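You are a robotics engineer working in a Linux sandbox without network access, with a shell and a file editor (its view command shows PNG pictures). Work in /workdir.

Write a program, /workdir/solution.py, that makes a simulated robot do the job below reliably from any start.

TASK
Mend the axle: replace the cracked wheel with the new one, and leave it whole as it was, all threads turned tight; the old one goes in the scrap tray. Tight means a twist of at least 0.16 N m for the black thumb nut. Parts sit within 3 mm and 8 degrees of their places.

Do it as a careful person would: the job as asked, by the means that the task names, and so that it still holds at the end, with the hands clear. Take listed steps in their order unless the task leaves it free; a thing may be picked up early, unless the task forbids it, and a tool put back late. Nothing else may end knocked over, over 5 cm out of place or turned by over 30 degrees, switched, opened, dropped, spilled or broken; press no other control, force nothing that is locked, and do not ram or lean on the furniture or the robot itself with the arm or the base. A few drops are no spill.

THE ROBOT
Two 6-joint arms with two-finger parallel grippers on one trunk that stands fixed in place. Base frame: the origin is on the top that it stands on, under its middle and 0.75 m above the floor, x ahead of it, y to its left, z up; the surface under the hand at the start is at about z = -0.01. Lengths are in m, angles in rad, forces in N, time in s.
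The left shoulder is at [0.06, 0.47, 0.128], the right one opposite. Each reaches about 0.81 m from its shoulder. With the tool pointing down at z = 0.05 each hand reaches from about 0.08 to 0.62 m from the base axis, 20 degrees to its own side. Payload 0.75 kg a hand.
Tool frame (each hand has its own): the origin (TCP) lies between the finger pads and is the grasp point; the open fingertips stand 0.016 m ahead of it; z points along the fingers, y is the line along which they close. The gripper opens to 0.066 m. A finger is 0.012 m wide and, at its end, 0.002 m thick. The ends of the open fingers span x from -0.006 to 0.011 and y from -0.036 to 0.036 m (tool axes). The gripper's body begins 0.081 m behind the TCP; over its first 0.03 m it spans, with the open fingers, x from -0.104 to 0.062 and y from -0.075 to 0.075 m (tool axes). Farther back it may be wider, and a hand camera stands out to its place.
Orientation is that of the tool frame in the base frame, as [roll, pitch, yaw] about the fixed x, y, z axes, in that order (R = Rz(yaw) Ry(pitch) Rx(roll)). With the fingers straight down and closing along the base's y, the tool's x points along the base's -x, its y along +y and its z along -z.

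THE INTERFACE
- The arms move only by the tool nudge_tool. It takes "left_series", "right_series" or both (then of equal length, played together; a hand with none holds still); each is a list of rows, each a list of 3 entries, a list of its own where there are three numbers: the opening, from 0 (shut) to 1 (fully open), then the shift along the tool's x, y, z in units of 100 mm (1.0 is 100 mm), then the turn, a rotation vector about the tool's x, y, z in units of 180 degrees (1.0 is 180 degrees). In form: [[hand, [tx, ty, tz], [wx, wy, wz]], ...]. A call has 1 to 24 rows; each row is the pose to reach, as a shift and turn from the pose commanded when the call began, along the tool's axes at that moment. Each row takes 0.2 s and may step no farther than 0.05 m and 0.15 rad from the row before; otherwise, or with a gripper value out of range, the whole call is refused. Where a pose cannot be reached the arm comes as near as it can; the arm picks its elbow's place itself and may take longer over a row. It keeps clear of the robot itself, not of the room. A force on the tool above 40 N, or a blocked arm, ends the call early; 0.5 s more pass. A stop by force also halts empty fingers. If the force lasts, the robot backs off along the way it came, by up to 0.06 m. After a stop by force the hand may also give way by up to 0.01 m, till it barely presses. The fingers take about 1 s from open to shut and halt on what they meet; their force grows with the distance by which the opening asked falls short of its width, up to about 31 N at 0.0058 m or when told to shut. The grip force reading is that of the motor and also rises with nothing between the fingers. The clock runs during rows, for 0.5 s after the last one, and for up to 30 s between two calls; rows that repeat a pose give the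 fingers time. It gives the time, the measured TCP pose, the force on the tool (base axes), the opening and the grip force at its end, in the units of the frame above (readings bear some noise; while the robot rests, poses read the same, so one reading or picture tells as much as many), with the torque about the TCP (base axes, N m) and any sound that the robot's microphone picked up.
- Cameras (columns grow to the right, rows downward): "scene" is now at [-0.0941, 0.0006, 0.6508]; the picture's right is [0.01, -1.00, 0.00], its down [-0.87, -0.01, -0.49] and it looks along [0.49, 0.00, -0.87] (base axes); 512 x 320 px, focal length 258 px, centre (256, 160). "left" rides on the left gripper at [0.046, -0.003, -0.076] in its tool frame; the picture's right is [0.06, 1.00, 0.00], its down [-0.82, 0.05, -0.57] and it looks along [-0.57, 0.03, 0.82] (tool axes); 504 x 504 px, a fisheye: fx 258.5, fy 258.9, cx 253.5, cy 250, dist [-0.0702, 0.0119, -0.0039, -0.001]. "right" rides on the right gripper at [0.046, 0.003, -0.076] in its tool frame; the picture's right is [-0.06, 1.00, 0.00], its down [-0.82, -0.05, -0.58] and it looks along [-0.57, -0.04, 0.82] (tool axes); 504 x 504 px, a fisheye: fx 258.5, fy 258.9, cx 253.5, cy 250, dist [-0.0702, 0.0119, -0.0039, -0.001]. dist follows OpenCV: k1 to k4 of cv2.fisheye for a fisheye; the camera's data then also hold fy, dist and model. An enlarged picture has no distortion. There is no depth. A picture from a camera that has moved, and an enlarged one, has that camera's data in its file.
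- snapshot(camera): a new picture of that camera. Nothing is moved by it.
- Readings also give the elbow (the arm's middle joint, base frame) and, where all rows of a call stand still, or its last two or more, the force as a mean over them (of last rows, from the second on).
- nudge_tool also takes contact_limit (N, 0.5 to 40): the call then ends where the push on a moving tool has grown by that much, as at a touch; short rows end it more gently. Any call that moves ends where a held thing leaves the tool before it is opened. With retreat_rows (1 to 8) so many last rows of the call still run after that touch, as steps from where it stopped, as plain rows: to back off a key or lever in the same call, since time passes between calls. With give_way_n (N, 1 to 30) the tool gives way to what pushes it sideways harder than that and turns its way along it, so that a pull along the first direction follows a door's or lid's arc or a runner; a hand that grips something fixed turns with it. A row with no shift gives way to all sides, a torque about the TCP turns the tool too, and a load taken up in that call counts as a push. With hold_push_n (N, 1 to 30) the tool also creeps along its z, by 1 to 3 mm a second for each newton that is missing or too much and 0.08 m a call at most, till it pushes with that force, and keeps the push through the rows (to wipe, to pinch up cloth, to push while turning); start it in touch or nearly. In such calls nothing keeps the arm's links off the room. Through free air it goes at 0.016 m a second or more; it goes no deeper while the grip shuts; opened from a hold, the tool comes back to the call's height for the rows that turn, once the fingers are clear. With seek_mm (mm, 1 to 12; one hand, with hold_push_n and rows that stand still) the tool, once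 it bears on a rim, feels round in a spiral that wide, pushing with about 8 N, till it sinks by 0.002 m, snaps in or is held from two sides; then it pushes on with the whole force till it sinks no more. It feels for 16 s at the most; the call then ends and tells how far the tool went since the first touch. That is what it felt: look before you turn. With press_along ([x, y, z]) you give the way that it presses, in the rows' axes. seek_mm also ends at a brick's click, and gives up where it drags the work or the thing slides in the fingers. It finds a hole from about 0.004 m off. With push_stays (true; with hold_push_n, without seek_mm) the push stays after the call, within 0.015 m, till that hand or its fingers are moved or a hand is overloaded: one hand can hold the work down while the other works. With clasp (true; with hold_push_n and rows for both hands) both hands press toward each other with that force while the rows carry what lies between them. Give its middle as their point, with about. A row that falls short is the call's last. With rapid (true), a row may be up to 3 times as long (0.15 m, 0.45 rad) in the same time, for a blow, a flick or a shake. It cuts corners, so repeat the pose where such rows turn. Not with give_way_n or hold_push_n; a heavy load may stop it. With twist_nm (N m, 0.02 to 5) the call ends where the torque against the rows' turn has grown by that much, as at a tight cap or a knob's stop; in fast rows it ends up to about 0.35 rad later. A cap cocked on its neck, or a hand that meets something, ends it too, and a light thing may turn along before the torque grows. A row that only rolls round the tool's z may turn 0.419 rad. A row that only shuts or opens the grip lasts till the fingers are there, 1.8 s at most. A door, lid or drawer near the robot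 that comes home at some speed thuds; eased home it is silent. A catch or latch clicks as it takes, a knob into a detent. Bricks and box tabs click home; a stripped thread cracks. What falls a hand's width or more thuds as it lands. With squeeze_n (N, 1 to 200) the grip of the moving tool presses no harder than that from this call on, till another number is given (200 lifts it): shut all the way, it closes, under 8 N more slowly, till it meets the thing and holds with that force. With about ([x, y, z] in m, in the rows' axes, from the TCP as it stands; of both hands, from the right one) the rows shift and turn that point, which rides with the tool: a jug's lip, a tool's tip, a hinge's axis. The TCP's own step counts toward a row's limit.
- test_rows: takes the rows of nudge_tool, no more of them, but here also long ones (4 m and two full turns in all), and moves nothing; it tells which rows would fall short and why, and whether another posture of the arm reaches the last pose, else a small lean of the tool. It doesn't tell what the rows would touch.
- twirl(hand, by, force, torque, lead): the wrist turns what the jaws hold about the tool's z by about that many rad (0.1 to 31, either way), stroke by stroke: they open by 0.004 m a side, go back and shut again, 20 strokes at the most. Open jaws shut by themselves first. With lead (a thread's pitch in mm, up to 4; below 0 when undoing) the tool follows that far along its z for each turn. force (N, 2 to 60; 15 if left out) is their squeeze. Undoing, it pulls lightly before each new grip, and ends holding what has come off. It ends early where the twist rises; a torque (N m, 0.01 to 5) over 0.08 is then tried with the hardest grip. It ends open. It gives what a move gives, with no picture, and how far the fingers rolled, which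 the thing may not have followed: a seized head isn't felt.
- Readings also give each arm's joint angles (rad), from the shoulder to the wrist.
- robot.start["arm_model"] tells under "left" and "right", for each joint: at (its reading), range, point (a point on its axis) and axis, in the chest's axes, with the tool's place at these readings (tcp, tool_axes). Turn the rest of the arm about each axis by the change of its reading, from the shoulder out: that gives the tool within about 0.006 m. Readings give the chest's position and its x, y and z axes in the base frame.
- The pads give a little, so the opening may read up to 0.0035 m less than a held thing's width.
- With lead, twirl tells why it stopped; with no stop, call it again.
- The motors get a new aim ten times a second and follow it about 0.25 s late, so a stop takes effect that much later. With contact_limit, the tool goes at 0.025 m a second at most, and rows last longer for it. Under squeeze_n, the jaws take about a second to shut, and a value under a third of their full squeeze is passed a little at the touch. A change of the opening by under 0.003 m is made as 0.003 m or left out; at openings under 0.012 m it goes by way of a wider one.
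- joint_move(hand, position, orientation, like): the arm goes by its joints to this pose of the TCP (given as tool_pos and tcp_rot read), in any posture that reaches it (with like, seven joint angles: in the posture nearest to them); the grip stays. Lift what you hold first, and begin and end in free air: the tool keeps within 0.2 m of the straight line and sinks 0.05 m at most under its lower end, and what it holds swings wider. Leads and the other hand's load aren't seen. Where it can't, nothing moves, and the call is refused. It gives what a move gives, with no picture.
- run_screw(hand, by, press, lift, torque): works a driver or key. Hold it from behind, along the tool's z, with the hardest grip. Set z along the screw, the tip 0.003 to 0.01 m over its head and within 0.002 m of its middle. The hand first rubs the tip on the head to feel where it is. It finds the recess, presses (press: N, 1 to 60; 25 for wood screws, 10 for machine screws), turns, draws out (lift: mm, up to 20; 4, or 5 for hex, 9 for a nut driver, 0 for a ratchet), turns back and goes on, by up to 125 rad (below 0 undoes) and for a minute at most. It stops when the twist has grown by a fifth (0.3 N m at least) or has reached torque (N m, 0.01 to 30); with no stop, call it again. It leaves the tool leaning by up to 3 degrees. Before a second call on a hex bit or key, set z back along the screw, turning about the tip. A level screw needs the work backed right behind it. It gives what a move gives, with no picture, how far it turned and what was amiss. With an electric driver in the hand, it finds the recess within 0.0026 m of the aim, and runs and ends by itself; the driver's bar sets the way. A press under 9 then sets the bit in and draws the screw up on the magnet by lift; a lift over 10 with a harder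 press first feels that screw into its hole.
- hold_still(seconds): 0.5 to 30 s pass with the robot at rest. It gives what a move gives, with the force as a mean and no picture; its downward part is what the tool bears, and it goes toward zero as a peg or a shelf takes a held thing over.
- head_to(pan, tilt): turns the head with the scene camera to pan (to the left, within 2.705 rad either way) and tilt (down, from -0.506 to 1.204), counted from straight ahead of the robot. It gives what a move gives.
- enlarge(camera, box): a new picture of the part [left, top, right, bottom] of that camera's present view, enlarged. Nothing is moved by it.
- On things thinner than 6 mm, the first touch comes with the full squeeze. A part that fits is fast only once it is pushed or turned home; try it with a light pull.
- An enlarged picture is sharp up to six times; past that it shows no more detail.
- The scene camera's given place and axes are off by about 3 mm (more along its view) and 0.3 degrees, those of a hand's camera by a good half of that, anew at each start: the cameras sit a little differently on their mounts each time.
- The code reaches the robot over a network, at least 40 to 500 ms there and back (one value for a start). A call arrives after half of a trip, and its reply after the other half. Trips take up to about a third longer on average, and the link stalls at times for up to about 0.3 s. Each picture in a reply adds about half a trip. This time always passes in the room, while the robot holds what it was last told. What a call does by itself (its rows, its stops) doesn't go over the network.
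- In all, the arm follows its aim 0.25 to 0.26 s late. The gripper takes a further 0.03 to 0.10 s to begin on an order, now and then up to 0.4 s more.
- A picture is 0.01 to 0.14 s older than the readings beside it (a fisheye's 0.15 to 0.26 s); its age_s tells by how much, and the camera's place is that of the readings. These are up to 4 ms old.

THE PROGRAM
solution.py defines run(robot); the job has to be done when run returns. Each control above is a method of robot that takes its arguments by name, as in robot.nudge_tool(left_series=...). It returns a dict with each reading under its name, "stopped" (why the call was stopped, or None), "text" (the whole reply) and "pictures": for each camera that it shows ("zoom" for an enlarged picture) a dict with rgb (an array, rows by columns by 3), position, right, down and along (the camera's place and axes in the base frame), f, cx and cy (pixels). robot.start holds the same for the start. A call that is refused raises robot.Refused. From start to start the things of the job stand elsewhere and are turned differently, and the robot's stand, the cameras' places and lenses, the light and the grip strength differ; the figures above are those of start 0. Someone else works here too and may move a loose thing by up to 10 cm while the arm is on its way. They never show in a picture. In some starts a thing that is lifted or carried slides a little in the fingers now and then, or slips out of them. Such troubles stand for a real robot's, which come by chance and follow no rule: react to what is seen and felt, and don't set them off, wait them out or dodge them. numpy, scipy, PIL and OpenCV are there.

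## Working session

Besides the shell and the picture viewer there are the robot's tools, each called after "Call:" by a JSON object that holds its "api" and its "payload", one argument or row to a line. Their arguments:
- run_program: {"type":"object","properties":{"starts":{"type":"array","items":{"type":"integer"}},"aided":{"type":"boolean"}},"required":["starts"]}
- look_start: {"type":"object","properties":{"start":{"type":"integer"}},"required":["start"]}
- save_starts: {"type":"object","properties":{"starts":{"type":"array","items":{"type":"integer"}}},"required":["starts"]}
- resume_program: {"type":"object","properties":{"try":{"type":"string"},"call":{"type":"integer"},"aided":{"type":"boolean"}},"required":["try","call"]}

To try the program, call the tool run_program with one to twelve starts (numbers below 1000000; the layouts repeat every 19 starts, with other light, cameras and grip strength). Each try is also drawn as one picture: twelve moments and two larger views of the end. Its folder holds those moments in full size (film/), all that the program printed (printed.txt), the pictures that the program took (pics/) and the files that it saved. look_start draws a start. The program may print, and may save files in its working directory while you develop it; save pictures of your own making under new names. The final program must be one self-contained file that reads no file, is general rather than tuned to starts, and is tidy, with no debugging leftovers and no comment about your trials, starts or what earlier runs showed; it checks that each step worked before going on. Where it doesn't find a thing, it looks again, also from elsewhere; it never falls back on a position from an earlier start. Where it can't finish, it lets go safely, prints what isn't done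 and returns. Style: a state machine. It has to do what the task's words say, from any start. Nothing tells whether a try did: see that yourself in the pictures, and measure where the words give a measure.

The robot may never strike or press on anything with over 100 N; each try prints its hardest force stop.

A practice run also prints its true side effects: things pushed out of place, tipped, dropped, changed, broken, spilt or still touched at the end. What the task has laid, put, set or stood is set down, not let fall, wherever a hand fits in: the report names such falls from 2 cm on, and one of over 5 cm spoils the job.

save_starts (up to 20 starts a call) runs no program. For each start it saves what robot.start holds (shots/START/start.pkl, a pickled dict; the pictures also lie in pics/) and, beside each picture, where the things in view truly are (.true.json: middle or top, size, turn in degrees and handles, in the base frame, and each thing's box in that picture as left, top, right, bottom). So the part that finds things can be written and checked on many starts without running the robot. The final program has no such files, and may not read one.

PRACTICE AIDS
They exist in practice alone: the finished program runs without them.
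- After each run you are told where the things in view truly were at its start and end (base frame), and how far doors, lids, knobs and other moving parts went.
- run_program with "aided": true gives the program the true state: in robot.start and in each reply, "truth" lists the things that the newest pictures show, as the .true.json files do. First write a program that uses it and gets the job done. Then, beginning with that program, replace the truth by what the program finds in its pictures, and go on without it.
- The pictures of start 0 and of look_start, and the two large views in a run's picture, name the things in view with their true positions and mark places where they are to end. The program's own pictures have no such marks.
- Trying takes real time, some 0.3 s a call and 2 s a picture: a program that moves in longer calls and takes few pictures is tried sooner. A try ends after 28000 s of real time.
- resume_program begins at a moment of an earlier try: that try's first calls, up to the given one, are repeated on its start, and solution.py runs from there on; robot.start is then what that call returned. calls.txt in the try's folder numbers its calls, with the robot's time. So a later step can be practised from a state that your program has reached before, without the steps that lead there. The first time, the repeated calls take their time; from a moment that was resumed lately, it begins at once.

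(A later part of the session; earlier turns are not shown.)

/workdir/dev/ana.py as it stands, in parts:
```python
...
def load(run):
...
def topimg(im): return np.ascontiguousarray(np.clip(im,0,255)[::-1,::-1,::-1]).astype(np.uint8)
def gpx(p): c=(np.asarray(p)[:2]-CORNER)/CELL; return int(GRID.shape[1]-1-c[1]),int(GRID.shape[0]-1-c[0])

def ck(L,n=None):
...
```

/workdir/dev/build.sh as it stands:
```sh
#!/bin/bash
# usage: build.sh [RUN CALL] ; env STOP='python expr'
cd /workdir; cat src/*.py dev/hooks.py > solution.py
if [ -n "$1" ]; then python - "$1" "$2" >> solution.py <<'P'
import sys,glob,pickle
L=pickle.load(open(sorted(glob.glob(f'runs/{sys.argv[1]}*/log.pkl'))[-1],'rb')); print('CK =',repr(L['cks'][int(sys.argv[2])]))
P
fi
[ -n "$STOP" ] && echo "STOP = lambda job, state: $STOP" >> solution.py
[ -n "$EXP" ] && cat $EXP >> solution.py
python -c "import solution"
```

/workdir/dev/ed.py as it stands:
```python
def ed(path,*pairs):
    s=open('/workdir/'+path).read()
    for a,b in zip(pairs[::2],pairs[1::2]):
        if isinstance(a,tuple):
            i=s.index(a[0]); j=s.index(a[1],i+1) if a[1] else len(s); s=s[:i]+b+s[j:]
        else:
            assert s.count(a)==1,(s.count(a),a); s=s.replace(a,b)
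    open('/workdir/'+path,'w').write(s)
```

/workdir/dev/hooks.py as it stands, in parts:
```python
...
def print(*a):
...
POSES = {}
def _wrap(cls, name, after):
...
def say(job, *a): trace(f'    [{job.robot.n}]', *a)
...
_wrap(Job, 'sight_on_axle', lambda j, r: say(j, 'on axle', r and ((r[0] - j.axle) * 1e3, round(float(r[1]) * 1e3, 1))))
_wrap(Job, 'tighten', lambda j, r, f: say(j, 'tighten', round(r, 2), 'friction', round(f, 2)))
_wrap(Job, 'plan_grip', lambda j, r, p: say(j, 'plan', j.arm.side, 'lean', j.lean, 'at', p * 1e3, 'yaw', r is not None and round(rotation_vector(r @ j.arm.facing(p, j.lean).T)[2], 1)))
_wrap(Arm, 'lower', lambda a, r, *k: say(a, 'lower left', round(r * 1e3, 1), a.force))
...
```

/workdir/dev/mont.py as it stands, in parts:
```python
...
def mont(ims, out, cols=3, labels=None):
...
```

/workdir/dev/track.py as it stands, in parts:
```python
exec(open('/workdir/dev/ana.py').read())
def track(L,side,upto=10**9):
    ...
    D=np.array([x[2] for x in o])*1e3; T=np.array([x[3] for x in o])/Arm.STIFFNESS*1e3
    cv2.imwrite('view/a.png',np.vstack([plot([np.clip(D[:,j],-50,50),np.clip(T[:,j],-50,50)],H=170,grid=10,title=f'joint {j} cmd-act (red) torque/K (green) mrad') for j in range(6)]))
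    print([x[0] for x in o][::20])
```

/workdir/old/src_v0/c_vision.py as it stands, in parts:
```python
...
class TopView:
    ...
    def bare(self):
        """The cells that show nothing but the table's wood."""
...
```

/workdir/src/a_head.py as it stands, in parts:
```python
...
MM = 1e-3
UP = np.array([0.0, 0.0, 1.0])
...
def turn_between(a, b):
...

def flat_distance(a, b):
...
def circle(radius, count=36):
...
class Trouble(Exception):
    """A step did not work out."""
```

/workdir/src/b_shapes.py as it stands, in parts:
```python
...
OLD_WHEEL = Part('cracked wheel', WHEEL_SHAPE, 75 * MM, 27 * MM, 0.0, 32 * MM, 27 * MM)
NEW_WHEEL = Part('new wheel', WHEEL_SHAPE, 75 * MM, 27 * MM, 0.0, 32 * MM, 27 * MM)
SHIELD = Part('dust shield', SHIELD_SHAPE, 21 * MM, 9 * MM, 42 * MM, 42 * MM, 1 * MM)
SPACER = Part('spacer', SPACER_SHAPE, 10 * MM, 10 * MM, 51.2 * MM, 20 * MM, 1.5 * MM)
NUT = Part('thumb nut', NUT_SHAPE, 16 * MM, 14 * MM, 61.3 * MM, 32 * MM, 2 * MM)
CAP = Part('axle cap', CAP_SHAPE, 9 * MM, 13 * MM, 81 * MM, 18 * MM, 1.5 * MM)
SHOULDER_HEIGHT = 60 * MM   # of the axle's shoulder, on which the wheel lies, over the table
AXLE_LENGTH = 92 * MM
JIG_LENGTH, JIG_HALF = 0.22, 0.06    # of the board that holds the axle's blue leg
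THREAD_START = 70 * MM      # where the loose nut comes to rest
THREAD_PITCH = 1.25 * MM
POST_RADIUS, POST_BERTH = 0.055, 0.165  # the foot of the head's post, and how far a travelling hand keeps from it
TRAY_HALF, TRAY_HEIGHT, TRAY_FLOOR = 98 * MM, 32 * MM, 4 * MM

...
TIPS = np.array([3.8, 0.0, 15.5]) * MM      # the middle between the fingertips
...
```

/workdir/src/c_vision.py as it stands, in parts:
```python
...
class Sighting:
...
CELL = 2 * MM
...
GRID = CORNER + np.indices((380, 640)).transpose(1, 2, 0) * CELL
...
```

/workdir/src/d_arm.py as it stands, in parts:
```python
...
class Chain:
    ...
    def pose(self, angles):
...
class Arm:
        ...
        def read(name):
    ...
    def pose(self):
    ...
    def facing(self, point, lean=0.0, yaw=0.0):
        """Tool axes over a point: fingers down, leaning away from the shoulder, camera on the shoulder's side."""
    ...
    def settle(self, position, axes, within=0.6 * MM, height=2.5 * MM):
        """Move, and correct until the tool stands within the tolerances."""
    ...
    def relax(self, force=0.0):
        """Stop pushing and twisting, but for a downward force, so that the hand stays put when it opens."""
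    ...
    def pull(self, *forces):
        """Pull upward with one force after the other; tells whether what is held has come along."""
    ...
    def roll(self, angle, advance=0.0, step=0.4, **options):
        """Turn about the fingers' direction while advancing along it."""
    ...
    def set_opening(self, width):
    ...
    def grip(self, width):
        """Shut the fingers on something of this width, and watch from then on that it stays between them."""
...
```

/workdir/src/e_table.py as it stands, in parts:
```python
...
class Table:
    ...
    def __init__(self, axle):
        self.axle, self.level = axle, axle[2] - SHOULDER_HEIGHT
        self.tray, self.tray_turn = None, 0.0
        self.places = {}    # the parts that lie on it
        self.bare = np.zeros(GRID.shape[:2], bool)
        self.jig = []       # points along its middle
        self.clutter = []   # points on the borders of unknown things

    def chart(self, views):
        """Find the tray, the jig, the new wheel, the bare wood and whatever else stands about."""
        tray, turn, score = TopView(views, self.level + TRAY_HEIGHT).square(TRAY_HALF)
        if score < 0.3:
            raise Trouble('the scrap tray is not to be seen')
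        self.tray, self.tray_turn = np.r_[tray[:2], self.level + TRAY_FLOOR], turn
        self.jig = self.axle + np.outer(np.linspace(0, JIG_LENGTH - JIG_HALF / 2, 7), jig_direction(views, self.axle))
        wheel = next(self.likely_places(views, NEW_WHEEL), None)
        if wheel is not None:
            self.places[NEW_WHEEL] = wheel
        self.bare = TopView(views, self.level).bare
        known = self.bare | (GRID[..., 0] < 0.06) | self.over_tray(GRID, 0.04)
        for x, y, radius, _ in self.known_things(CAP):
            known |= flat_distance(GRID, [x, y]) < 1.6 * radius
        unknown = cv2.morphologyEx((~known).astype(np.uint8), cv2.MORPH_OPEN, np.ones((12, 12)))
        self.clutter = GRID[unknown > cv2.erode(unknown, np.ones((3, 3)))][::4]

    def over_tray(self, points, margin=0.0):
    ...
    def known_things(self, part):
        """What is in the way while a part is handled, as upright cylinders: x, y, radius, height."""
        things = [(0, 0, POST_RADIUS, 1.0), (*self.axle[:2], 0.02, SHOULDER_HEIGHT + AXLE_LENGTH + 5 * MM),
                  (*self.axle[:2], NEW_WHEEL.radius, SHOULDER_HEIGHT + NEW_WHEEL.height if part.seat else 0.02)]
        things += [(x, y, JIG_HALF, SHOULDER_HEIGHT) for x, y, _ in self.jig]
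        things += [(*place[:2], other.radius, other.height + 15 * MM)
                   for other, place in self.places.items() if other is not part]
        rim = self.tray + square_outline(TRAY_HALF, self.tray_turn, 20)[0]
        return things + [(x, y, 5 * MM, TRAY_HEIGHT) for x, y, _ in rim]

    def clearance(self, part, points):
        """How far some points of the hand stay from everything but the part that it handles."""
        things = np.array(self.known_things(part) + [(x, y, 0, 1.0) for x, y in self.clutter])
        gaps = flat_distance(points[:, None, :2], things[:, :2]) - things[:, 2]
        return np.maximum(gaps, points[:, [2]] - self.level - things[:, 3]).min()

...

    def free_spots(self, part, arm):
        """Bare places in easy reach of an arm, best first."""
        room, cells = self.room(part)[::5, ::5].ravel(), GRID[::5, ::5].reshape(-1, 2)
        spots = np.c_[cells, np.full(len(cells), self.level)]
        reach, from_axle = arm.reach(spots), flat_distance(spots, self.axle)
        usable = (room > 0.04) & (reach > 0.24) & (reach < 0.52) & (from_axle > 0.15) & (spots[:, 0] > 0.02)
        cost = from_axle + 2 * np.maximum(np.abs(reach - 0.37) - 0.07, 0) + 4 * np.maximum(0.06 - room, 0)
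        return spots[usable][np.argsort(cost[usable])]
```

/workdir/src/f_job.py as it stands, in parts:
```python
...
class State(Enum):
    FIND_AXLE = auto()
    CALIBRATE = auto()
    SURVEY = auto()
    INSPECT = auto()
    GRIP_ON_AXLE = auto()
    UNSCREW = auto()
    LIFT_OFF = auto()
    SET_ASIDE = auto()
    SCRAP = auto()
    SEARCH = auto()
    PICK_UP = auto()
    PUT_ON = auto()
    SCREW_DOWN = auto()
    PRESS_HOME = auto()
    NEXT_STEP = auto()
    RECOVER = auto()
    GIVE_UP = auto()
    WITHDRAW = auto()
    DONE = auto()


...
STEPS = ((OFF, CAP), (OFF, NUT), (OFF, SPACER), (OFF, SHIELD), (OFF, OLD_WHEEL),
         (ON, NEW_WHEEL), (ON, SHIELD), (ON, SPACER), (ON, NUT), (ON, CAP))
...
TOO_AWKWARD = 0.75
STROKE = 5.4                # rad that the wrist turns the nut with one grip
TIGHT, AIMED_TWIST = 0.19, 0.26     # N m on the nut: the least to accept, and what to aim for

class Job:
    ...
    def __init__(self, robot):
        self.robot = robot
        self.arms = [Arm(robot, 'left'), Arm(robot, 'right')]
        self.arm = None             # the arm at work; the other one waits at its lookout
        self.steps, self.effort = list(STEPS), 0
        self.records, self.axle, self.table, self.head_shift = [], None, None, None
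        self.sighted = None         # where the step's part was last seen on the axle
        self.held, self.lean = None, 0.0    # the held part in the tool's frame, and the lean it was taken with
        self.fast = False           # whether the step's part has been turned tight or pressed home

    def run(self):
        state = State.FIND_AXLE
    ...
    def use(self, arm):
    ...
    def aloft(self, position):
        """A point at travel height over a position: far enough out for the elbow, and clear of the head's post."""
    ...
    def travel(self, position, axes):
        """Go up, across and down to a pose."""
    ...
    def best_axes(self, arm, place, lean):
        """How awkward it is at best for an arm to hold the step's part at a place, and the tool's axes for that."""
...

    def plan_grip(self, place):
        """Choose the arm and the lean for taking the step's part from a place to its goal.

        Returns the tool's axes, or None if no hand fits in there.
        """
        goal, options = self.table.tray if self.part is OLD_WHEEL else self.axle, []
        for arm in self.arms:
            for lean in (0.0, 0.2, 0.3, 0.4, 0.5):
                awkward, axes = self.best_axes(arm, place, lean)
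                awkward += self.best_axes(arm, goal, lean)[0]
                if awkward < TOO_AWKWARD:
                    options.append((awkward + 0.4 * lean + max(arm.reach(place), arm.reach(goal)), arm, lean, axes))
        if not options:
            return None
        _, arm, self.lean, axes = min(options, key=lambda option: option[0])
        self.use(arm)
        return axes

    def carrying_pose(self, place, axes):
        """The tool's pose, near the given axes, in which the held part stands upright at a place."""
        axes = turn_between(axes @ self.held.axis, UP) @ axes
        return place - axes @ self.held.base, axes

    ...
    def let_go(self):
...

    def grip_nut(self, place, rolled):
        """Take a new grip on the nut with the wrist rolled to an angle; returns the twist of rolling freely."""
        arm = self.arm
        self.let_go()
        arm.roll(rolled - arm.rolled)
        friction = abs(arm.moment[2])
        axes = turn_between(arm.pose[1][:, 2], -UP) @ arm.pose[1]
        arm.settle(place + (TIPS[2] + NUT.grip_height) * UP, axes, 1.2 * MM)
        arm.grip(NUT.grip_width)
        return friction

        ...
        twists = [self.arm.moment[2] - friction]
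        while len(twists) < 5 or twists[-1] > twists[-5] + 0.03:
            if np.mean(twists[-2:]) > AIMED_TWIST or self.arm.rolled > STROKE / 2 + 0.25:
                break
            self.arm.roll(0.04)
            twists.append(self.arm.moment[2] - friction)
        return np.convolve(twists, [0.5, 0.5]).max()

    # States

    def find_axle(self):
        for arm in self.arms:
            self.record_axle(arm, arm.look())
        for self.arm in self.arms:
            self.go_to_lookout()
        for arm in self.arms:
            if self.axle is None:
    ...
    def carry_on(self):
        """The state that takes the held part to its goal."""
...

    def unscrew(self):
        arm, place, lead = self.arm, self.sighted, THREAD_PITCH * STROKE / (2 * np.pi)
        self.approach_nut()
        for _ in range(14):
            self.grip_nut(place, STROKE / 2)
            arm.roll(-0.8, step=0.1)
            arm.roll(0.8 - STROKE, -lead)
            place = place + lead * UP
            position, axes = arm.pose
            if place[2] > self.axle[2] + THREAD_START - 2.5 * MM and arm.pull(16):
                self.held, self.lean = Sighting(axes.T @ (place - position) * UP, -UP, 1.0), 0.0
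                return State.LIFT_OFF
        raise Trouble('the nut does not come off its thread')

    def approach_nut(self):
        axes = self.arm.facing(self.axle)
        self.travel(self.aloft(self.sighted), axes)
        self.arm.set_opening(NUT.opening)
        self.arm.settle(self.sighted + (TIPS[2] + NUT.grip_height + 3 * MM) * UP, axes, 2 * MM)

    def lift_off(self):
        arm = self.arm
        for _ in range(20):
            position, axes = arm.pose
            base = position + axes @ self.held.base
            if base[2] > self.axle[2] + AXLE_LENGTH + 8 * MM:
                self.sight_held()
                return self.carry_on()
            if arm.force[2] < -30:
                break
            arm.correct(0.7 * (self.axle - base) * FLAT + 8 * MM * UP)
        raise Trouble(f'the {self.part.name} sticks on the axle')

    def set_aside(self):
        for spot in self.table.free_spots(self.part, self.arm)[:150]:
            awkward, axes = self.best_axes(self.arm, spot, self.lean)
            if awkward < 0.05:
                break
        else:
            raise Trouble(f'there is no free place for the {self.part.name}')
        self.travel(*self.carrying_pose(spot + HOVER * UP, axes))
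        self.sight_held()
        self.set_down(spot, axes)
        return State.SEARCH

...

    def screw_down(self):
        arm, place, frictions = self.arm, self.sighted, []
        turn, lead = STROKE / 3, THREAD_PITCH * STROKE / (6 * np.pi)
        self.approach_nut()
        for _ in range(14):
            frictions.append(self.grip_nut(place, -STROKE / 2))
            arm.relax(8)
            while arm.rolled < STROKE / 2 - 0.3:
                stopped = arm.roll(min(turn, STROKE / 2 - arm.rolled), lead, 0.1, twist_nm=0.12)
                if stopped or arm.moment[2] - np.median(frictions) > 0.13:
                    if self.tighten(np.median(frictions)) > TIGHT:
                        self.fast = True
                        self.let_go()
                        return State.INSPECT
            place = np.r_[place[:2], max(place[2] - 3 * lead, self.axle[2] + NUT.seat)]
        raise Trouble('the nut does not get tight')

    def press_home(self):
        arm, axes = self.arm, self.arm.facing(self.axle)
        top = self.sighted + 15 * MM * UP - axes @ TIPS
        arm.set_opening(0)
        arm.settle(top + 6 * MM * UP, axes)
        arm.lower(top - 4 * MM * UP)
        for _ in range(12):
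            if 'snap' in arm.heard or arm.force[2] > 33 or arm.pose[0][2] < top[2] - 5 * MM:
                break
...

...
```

```bash
cd /workdir && cat > /tmp/e.py <<'E'
exec(open('dev/ed.py').read())
ed('src/b_shapes.py',
"POST_RADIUS, POST_BERTH = 0.055, 0.165  # the foot of the head's post, and how far a travelling hand keeps from it\n",
"POST = [(0, 0, 0.055, 0.06), (-0.003, 0, 0.034, 1.0)]   # the head's post and its foot: x, y, radius, height\nPOST_BERTH = 0.16           # how far a travelling hand keeps from the post's middle\n")
ed('src/e_table.py',
("        things = [(0, 0, POST_RADIUS, 1.0)", "        things += [(x, y, JIG_HALF"),
"""        things = POST + [(*self.axle[:2], 0.02, SHOULDER_HEIGHT + AXLE_LENGTH + 5 * MM)]
        things += [(*self.axle[:2], NEW_WHEEL.radius, SHOULDER_HEIGHT + NEW_WHEEL.height if part.seat else 0.02)]
""",
("    def clearance(self", "        gaps = flat"),
'''    def all_things(self, part):
        return np.array(self.known_things(part) + [(x, y, 0, 1.0) for x, y in self.clutter])

    def clearance(self, part, points):
        """How far some points of the hand stay from everything but the part that it handles."""
        things = self.all_things(part)
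''',
("    def free_spots(self", None),
'''    def free_spots(self, part, arm):
        """Bare places out in the open and in easy reach of an arm, best first, each with its cost."""
        room, cells = self.room(part)[::5, ::5].ravel(), GRID[::5, ::5].reshape(-1, 2)
        spots = np.c_[cells, np.full(len(cells), self.level)]
        reach, from_axle = arm.reach(spots), flat_distance(spots, self.axle)
        from_tall = np.min([flat_distance(cells, [x, y]) - radius
                            for x, y, radius, height in self.all_things(part) if height > 0.08], 0)
        usable = (room > 0.04) & (reach > 0.24) & (reach < 0.52) & (from_axle > 0.15) & (spots[:, 0] > 0.02)
        cost = (0.5 * from_axle + 2 * np.maximum(np.abs(reach - 0.38) - 0.06, 0)
                + 3 * np.maximum(0.07 - room, 0) + 2 * np.maximum(0.18 - from_tall, 0))
        return [(cost[i], spots[i]) for i in np.argsort(cost) if usable[i]]
''')
ed('src/f_job.py',
"    SCREW_DOWN = auto()\n", "    SCREW_DOWN = auto()\n    TIGHTEN = auto()\n",
"TIGHT, AIMED_TWIST = 0.19, 0.26 ", "TIGHT, AIMED_TWIST = 0.21, 0.25 ",
"        self.fast = False           # whether the step's part has been turned tight or pressed home\n",
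"        self.fast = False           # whether the step's part has been turned tight or pressed home\n        self.idle_twists = []       # what the wrist's friction has read as, rolling with open fingers\n",
("    def plan_grip(self", "    def carrying_pose"),
'''    def best_spot(self, arm, lean):
        """Where an arm does best to lay the step's part aside: the cost, the place and the tool's axes."""
        for cost, spot in self.table.free_spots(self.part, arm)[:150]:
            awkward, axes = self.best_axes(arm, spot, lean)
            if awkward < 0.05:
                return cost, spot, axes
        return np.inf, None, None

    def plan_grip(self, place, leans=(0.0, 0.2, 0.3, 0.4, 0.5)):
        """Choose the arm and the lean for taking the step's part from a place to its goal.

        Returns the tool's axes, or None if no hand fits in there.
        """
        goal, options = self.table.tray if self.part is OLD_WHEEL else self.axle, []
        for arm in self.arms:
            cost = max(arm.reach(place), arm.reach(goal))
            if self.carry_on() is State.SET_ASIDE and self.part not in self.table.places:
                cost += self.best_spot(arm, 0.0)[0]
            for lean in leans:
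                awkward, axes = self.best_axes(arm, place, lean)
                awkward += self.best_axes(arm, goal, lean)[0]
                if awkward < TOO_AWKWARD:
                    options.append((cost + awkward + 0.4 * lean, arm, lean, axes))
        if not options:
            return None
        _, arm, self.lean, axes = min(options, key=lambda option: option[0])
        self.use(arm)
        return axes

''',
("    def grip_nut(self", "    # States"),
'''    def approach_nut(self):
        axes = self.arm.facing(self.axle)
        self.travel(self.aloft(self.sighted), axes)
        self.arm.set_opening(NUT.opening)
        self.arm.settle(self.sighted + (TIPS[2] + NUT.grip_height + 3 * MM) * UP, axes, 2 * MM)

    def grip_nut(self, rolled):
        """Take a new grip on the nut with the wrist rolled to an angle."""
        arm = self.arm
        self.let_go()
        arm.roll(rolled - arm.rolled)
        self.idle_twists.append(abs(arm.moment[2]))
        axes = turn_between(arm.pose[1][:, 2], -UP) @ arm.pose[1]
        arm.settle(self.sighted + (TIPS[2] + NUT.grip_height) * UP, axes, 1.2 * MM)
        arm.grip(NUT.grip_width)

    @property
    def twist(self):
        """The twist on the gripped nut: what the wrist reads beyond its own friction."""
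        return self.arm.moment[2] - np.median(self.idle_twists[-7:])

''',
("    def unscrew(self", "    def lift_off"),
'''    def unscrew(self):
        arm = self.arm
        self.approach_nut()
        for _ in range(14):
            self.grip_nut(STROKE / 2)
            arm.roll(-0.8, step=0.1)
            arm.roll(0.8 - STROKE, -STROKE_LEAD)
            self.sighted = self.sighted + STROKE_LEAD * UP
            position, axes = arm.pose
            if self.sighted[2] > self.axle[2] + THREAD_START - 2.5 * MM and arm.pull(16):
                self.held, self.lean = Sighting(axes.T @ (self.sighted - position) * UP, -UP, 1.0), 0.0
                return State.LIFT_OFF
        raise Trouble('the nut does not come off its thread')

''',
("        for spot in self.table.free_spots(self.part, self.arm)", "        self.travel(*self.carrying_pose(spot"),
'''        _, spot, axes = self.best_spot(self.arm, self.lean)
        if spot is None:
            raise Trouble(f'there is no free place for the {self.part.name}')
''',
("    def screw_down(self", "    def press_home"),
'''    def screw_down(self):
        self.approach_nut()
        for _ in range(14):
            self.grip_nut(-STROKE / 2)
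            self.arm.relax(8)
            for _ in range(3):
                if self.arm.roll(STROKE / 3, STROKE_LEAD / 3, 0.1, twist_nm=0.12) or self.twist > 0.13:
                    return State.TIGHTEN
                self.sighted[2] = max(self.sighted[2] - STROKE_LEAD / 3, self.axle[2] + NUT.seat)
        raise Trouble('the nut does not run down its thread')

    def tighten(self):
        """Turn on in small steps until several readings agree that the nut is tight, for single ones jitter."""
        self.grip_nut(0.0)
        twists = [0.0] * 5
        while len(twists) < 30 and sorted(twists)[-5] < AIMED_TWIST and min(twists[-2:]) < 1.4 * AIMED_TWIST:
            self.arm.roll(0.03)
            twists.append(self.twist)
        self.fast = sorted(twists)[-2] > TIGHT
        self.let_go()
        return State.INSPECT

''',
"TIGHT, AIMED_TWIST", "STROKE_LEAD = THREAD_PITCH * STROKE / (2 * np.pi)\nTIGHT, AIMED_TWIST")
ed('dev/hooks.py',
("_wrap(Job, 'tighten'", "_wrap(Job, 'plan_grip'"),
"_wrap(Job, 'tighten', lambda j, r: say(j, 'tighten', j.fast, 'friction', np.median(j.idle_twists[-7:]), [float(POSES[e[0]][4][2]) for e in j.robot.log[-32:] if e[5] == 'tighten/roll']))\n",
"lambda j, r, p: say(j, 'plan'", "lambda j, r, p, *k: say(j, 'plan'")
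E
python /tmp/e.py && cat > /tmp/c.py <<'E'
exec(open('dev/ana.py').read())
import time
ims=[];lab=[]
for r in ['028_start%d'%i for i in (9,12,13,14,15,16,17,18)]+['027_start%d'%i for i in (2,5,6,7)]:
    L=pickle.load(open(f'runs/{r}/log.pkl','rb'))
    n=min(k for k,c in L['cks'].items() if c[1]=='GRIP_ON_AXLE'); j=ck(L,n); T=j.table
    j.use=lambda arm: setattr(j,'arm',arm)
    im=topimg(np.repeat(T.bare[...,None]*150.+60,3,2)); out=[]
    for x,y,rad,h in T.all_things(CAP): cv2.circle(im,gpx((x,y)),max(1,int(rad/CELL)),(0,0,255) if h>0.08 else (255,0,0),1)
    for k,part in enumerate((CAP,NUT,SPACER,SHIELD)):
        j.steps=list(STEPS[k:]); t=time.process_time()
        j.plan_grip(j.axle+part.seat*UP, *([(0.0,)] if part is NUT else [])); t=time.process_time()-t
        c,spot,axes=j.best_spot(j.arm,j.lean); T.places[part]=spot
        out.append(f'{j.arm.side[0]} {j.lean} c{c:.2f} r{j.arm.reach(j.axle):.2f} s{j.best_axes(j.arm,j.axle,0)[0]:.2f}')
        cv2.circle(im,gpx(spot),int(part.radius/CELL),(0,140,0),-1); cv2.putText(im,part.name.split()[-1][:2]+j.arm.side[0].upper(),gpx(spot),0,0.6,(0,0,0),2)
    print(r,j.axle,' | '.join(out),round(t,1)); ims.append(im); lab.append(r)
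mont(ims,'view/a.png',cols=3,labels=lab)
E
python /tmp/c.py
```

```text
028_start9 [ 0.25 -0.02  0.06] r 0.0 c0.22 r0.48 s0.00 | r 0.0 c0.25 r0.48 s0.00 | r 0.0 c0.26 r0.48 s0.00 | r 0.0 c0.27 r0.48 s0.00 1.1
028_start12 [ 0.2  -0.01  0.06] r 0.0 c0.18 r0.48 s0.00 | r 0.0 c0.20 r0.48 s0.00 | r 0.0 c0.21 r0.48 s0.00 | l 0.0 c0.21 r0.50 s0.00 0.4
028_start13 [ 0.26 -0.    0.06] r 0.0 c0.18 r0.51 s0.00 | l 0.0 c0.18 r0.51 s0.00 | r 0.0 c0.21 r0.51 s0.00 | r 0.0 c0.22 r0.51 s0.00 0.5
028_start14 [0.21 0.03 0.06] l 0.0 c0.21 r0.46 s0.00 | l 0.0 c0.23 r0.46 s0.00 | l 0.0 c0.26 r0.46 s0.00 | l 0.0 c0.27 r0.46 s0.00 0.3
028_start15 [0.23 0.   0.06] l 0.0 c0.13 r0.50 s0.00 | r 0.0 c0.17 r0.50 s0.00 | l 0.0 c0.17 r0.50 s0.00 | r 0.0 c0.17 r0.50 s0.00 0.4
028_start16 [ 0.29 -0.03  0.06] r 0.0 c0.18 r0.50 s0.00 | r 0.0 c0.24 r0.50 s0.00 | r 0.0 c0.25 r0.50 s0.00 | r 0.0 c0.27 r0.50 s0.00 0.9
028_start17 [0.24 0.04 0.06] l 0.0 c0.13 r0.46 s0.00 | l 0.0 c0.18 r0.46 s0.00 | l 0.0 c0.19 r0.46 s0.00 | l 0.0 c0.22 r0.46 s0.00 0.3
028_start18 [0.18 0.02 0.06] l 0.0 c0.22 r0.47 s0.00 | r 0.0 c0.21 r0.50 s0.00 | r 0.0 c0.21 r0.50 s0.00 | r 0.0 c0.21 r0.50 s0.00 0.4
027_start2 [0.28 0.04 0.06] l 0.0 c0.13 r0.48 s0.00 | l 0.0 c0.17 r0.48 s0.00 | l 0.0 c0.17 r0.48 s0.00 | l 0.0 c0.21 r0.48 s0.00 0.4
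027_start5 [ 0.26 -0.08  0.07] r 0.0 c0.20 r0.44 s0.00 | r 0.0 c0.22 r0.44 s0.00 | r 0.0 c0.25 r0.44 s0.00 | r 0.0 c0.26 r0.44 s0.00 0.4
027_start6 [ 0.18 -0.08  0.05] r 0.0 c0.23 r0.41 s0.00 | r 0.0 c0.25 r0.41 s0.00 | r 0.0 c0.25 r0.41 s0.00 | r 0.0 c0.27 r0.41 s0.00 0.4
027_start7 [ 0.21 -0.01  0.06] r 0.0 c0.18 r0.48 s0.00 | r 0.0 c0.20 r0.48 s0.00 | l 0.0 c0.19 r0.50 s0.00 | l 0.0 c0.20 r0.50 s0.00 0.4
```

View /workdir/view/a.png

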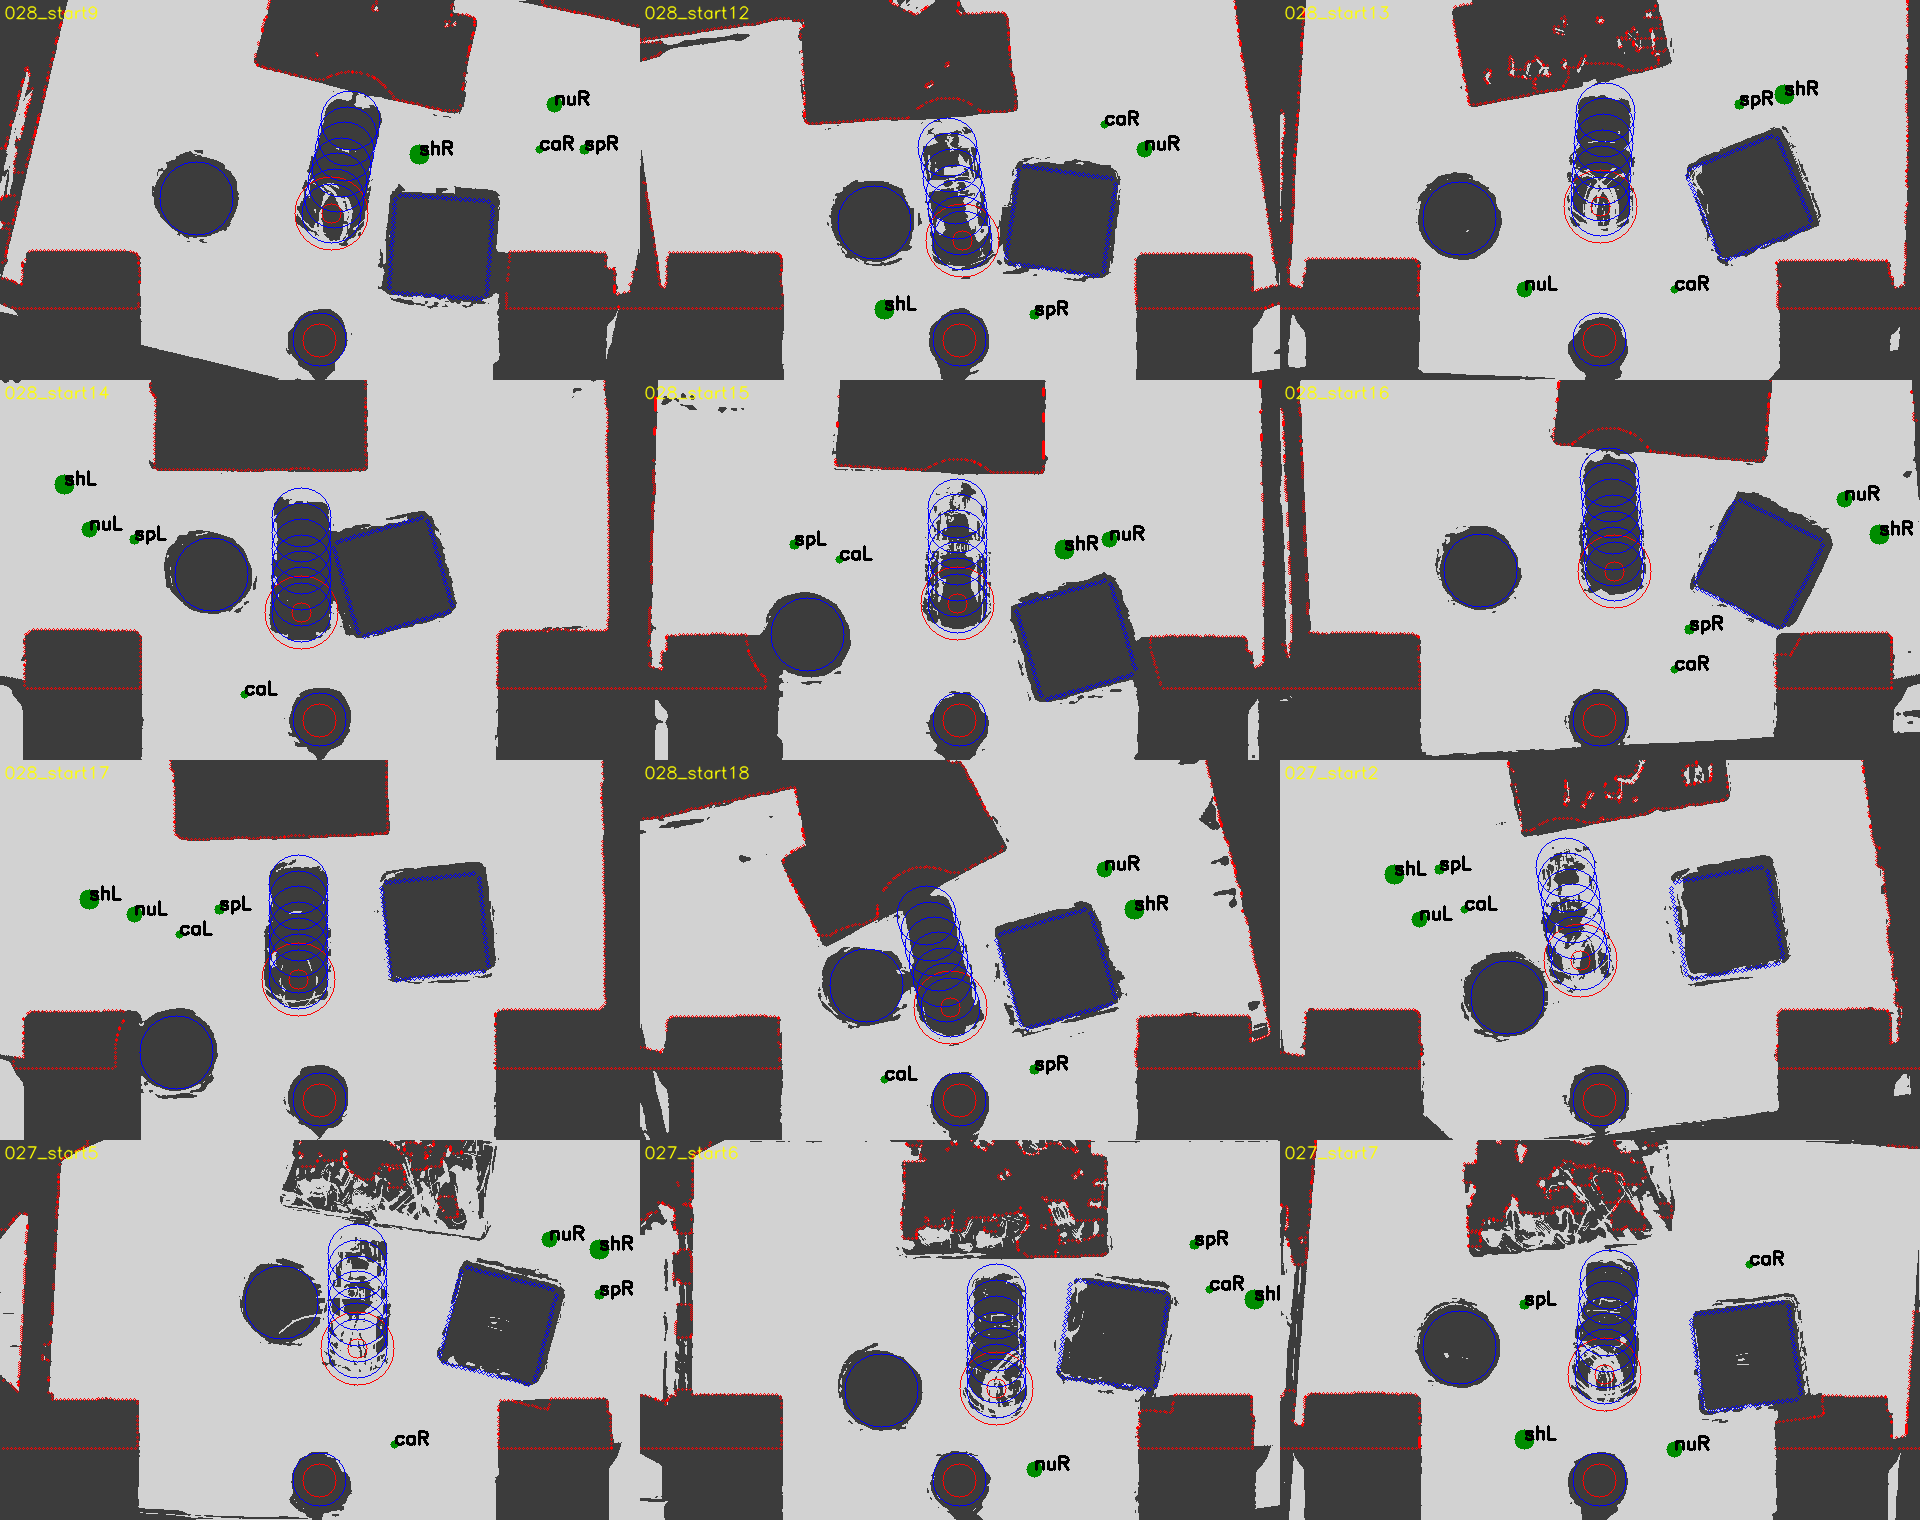

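```bash
cd /workdir && cat > /tmp/e.py <<'E'
exec(open('dev/ed.py').read())
ed('src/b_shapes.py',
"POST_BERTH = 0.16 ", "PLATE_CORNER = (0.2, 0.33)  # the flat plates that the arms stand on lie behind this x and beyond this y\nPOST_BERTH = 0.16 ")
ed('src/e_table.py',
"        self.clutter = []   # points on the borders of unknown things", "        self.clutter = []   # thin cylinders along the borders of whatever else is there",
"        self.clutter = GRID[unknown > cv2.erode(unknown, np.ones((3, 3)))][::4]\n",
"""        self.clutter = [(x, y, 0, 0.02 if x < PLATE_CORNER[0] and abs(y) > PLATE_CORNER[1] else 1.0)
                        for x, y in GRID[unknown > cv2.erode(unknown, np.ones((3, 3)))][::4]]
""",
"np.array(self.known_things(part) + [(x, y, 0, 1.0) for x, y in self.clutter])", "np.array(self.known_things(part) + self.clutter)",
"(from_axle > 0.15) & (spots[:, 0] > 0.02)\n", "(from_axle > 0.15)\n        usable &= (spots[:, 0] > 0.04) & (np.abs(spots[:, 1]) < abs(arm.chain.shoulder[1]))\n")
ed('src/f_job.py', "place, leans=(0.0, 0.2, 0.3, 0.4, 0.5)):", "place):", "for lean in leans:", "for lean in (0.0, 0.2, 0.3, 0.4, 0.5):")
E
python /tmp/e.py && STOP='job.effort>14' dev/build.sh; python -c "
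import random; random.seed(1); print([random.randrange(100,99999) for _ in range(60)])"
```

```text
[17711, 74706, 8371, 33532, 15555, 65037, 99840, 59015, 61998, 85505, 49856, 27619, 12402, 64044, 3815, 51193, 56823, 79718, 376, 91304, 58477, 35008, 94673, 30084, 77583, 13499, 41706, 4109, 3025, 3435, 85237, 71064, 1306, 50065, 90078, 28490, 55427, 95238, 3906, 69257, 29157, 57494, 65087, 72564, 30650, 45411, 30360, 88815, 28776, 99838, 60341, 38082, 2916, 54649, 73035, 84286, 13207, 24467, 82590, 94948]
```

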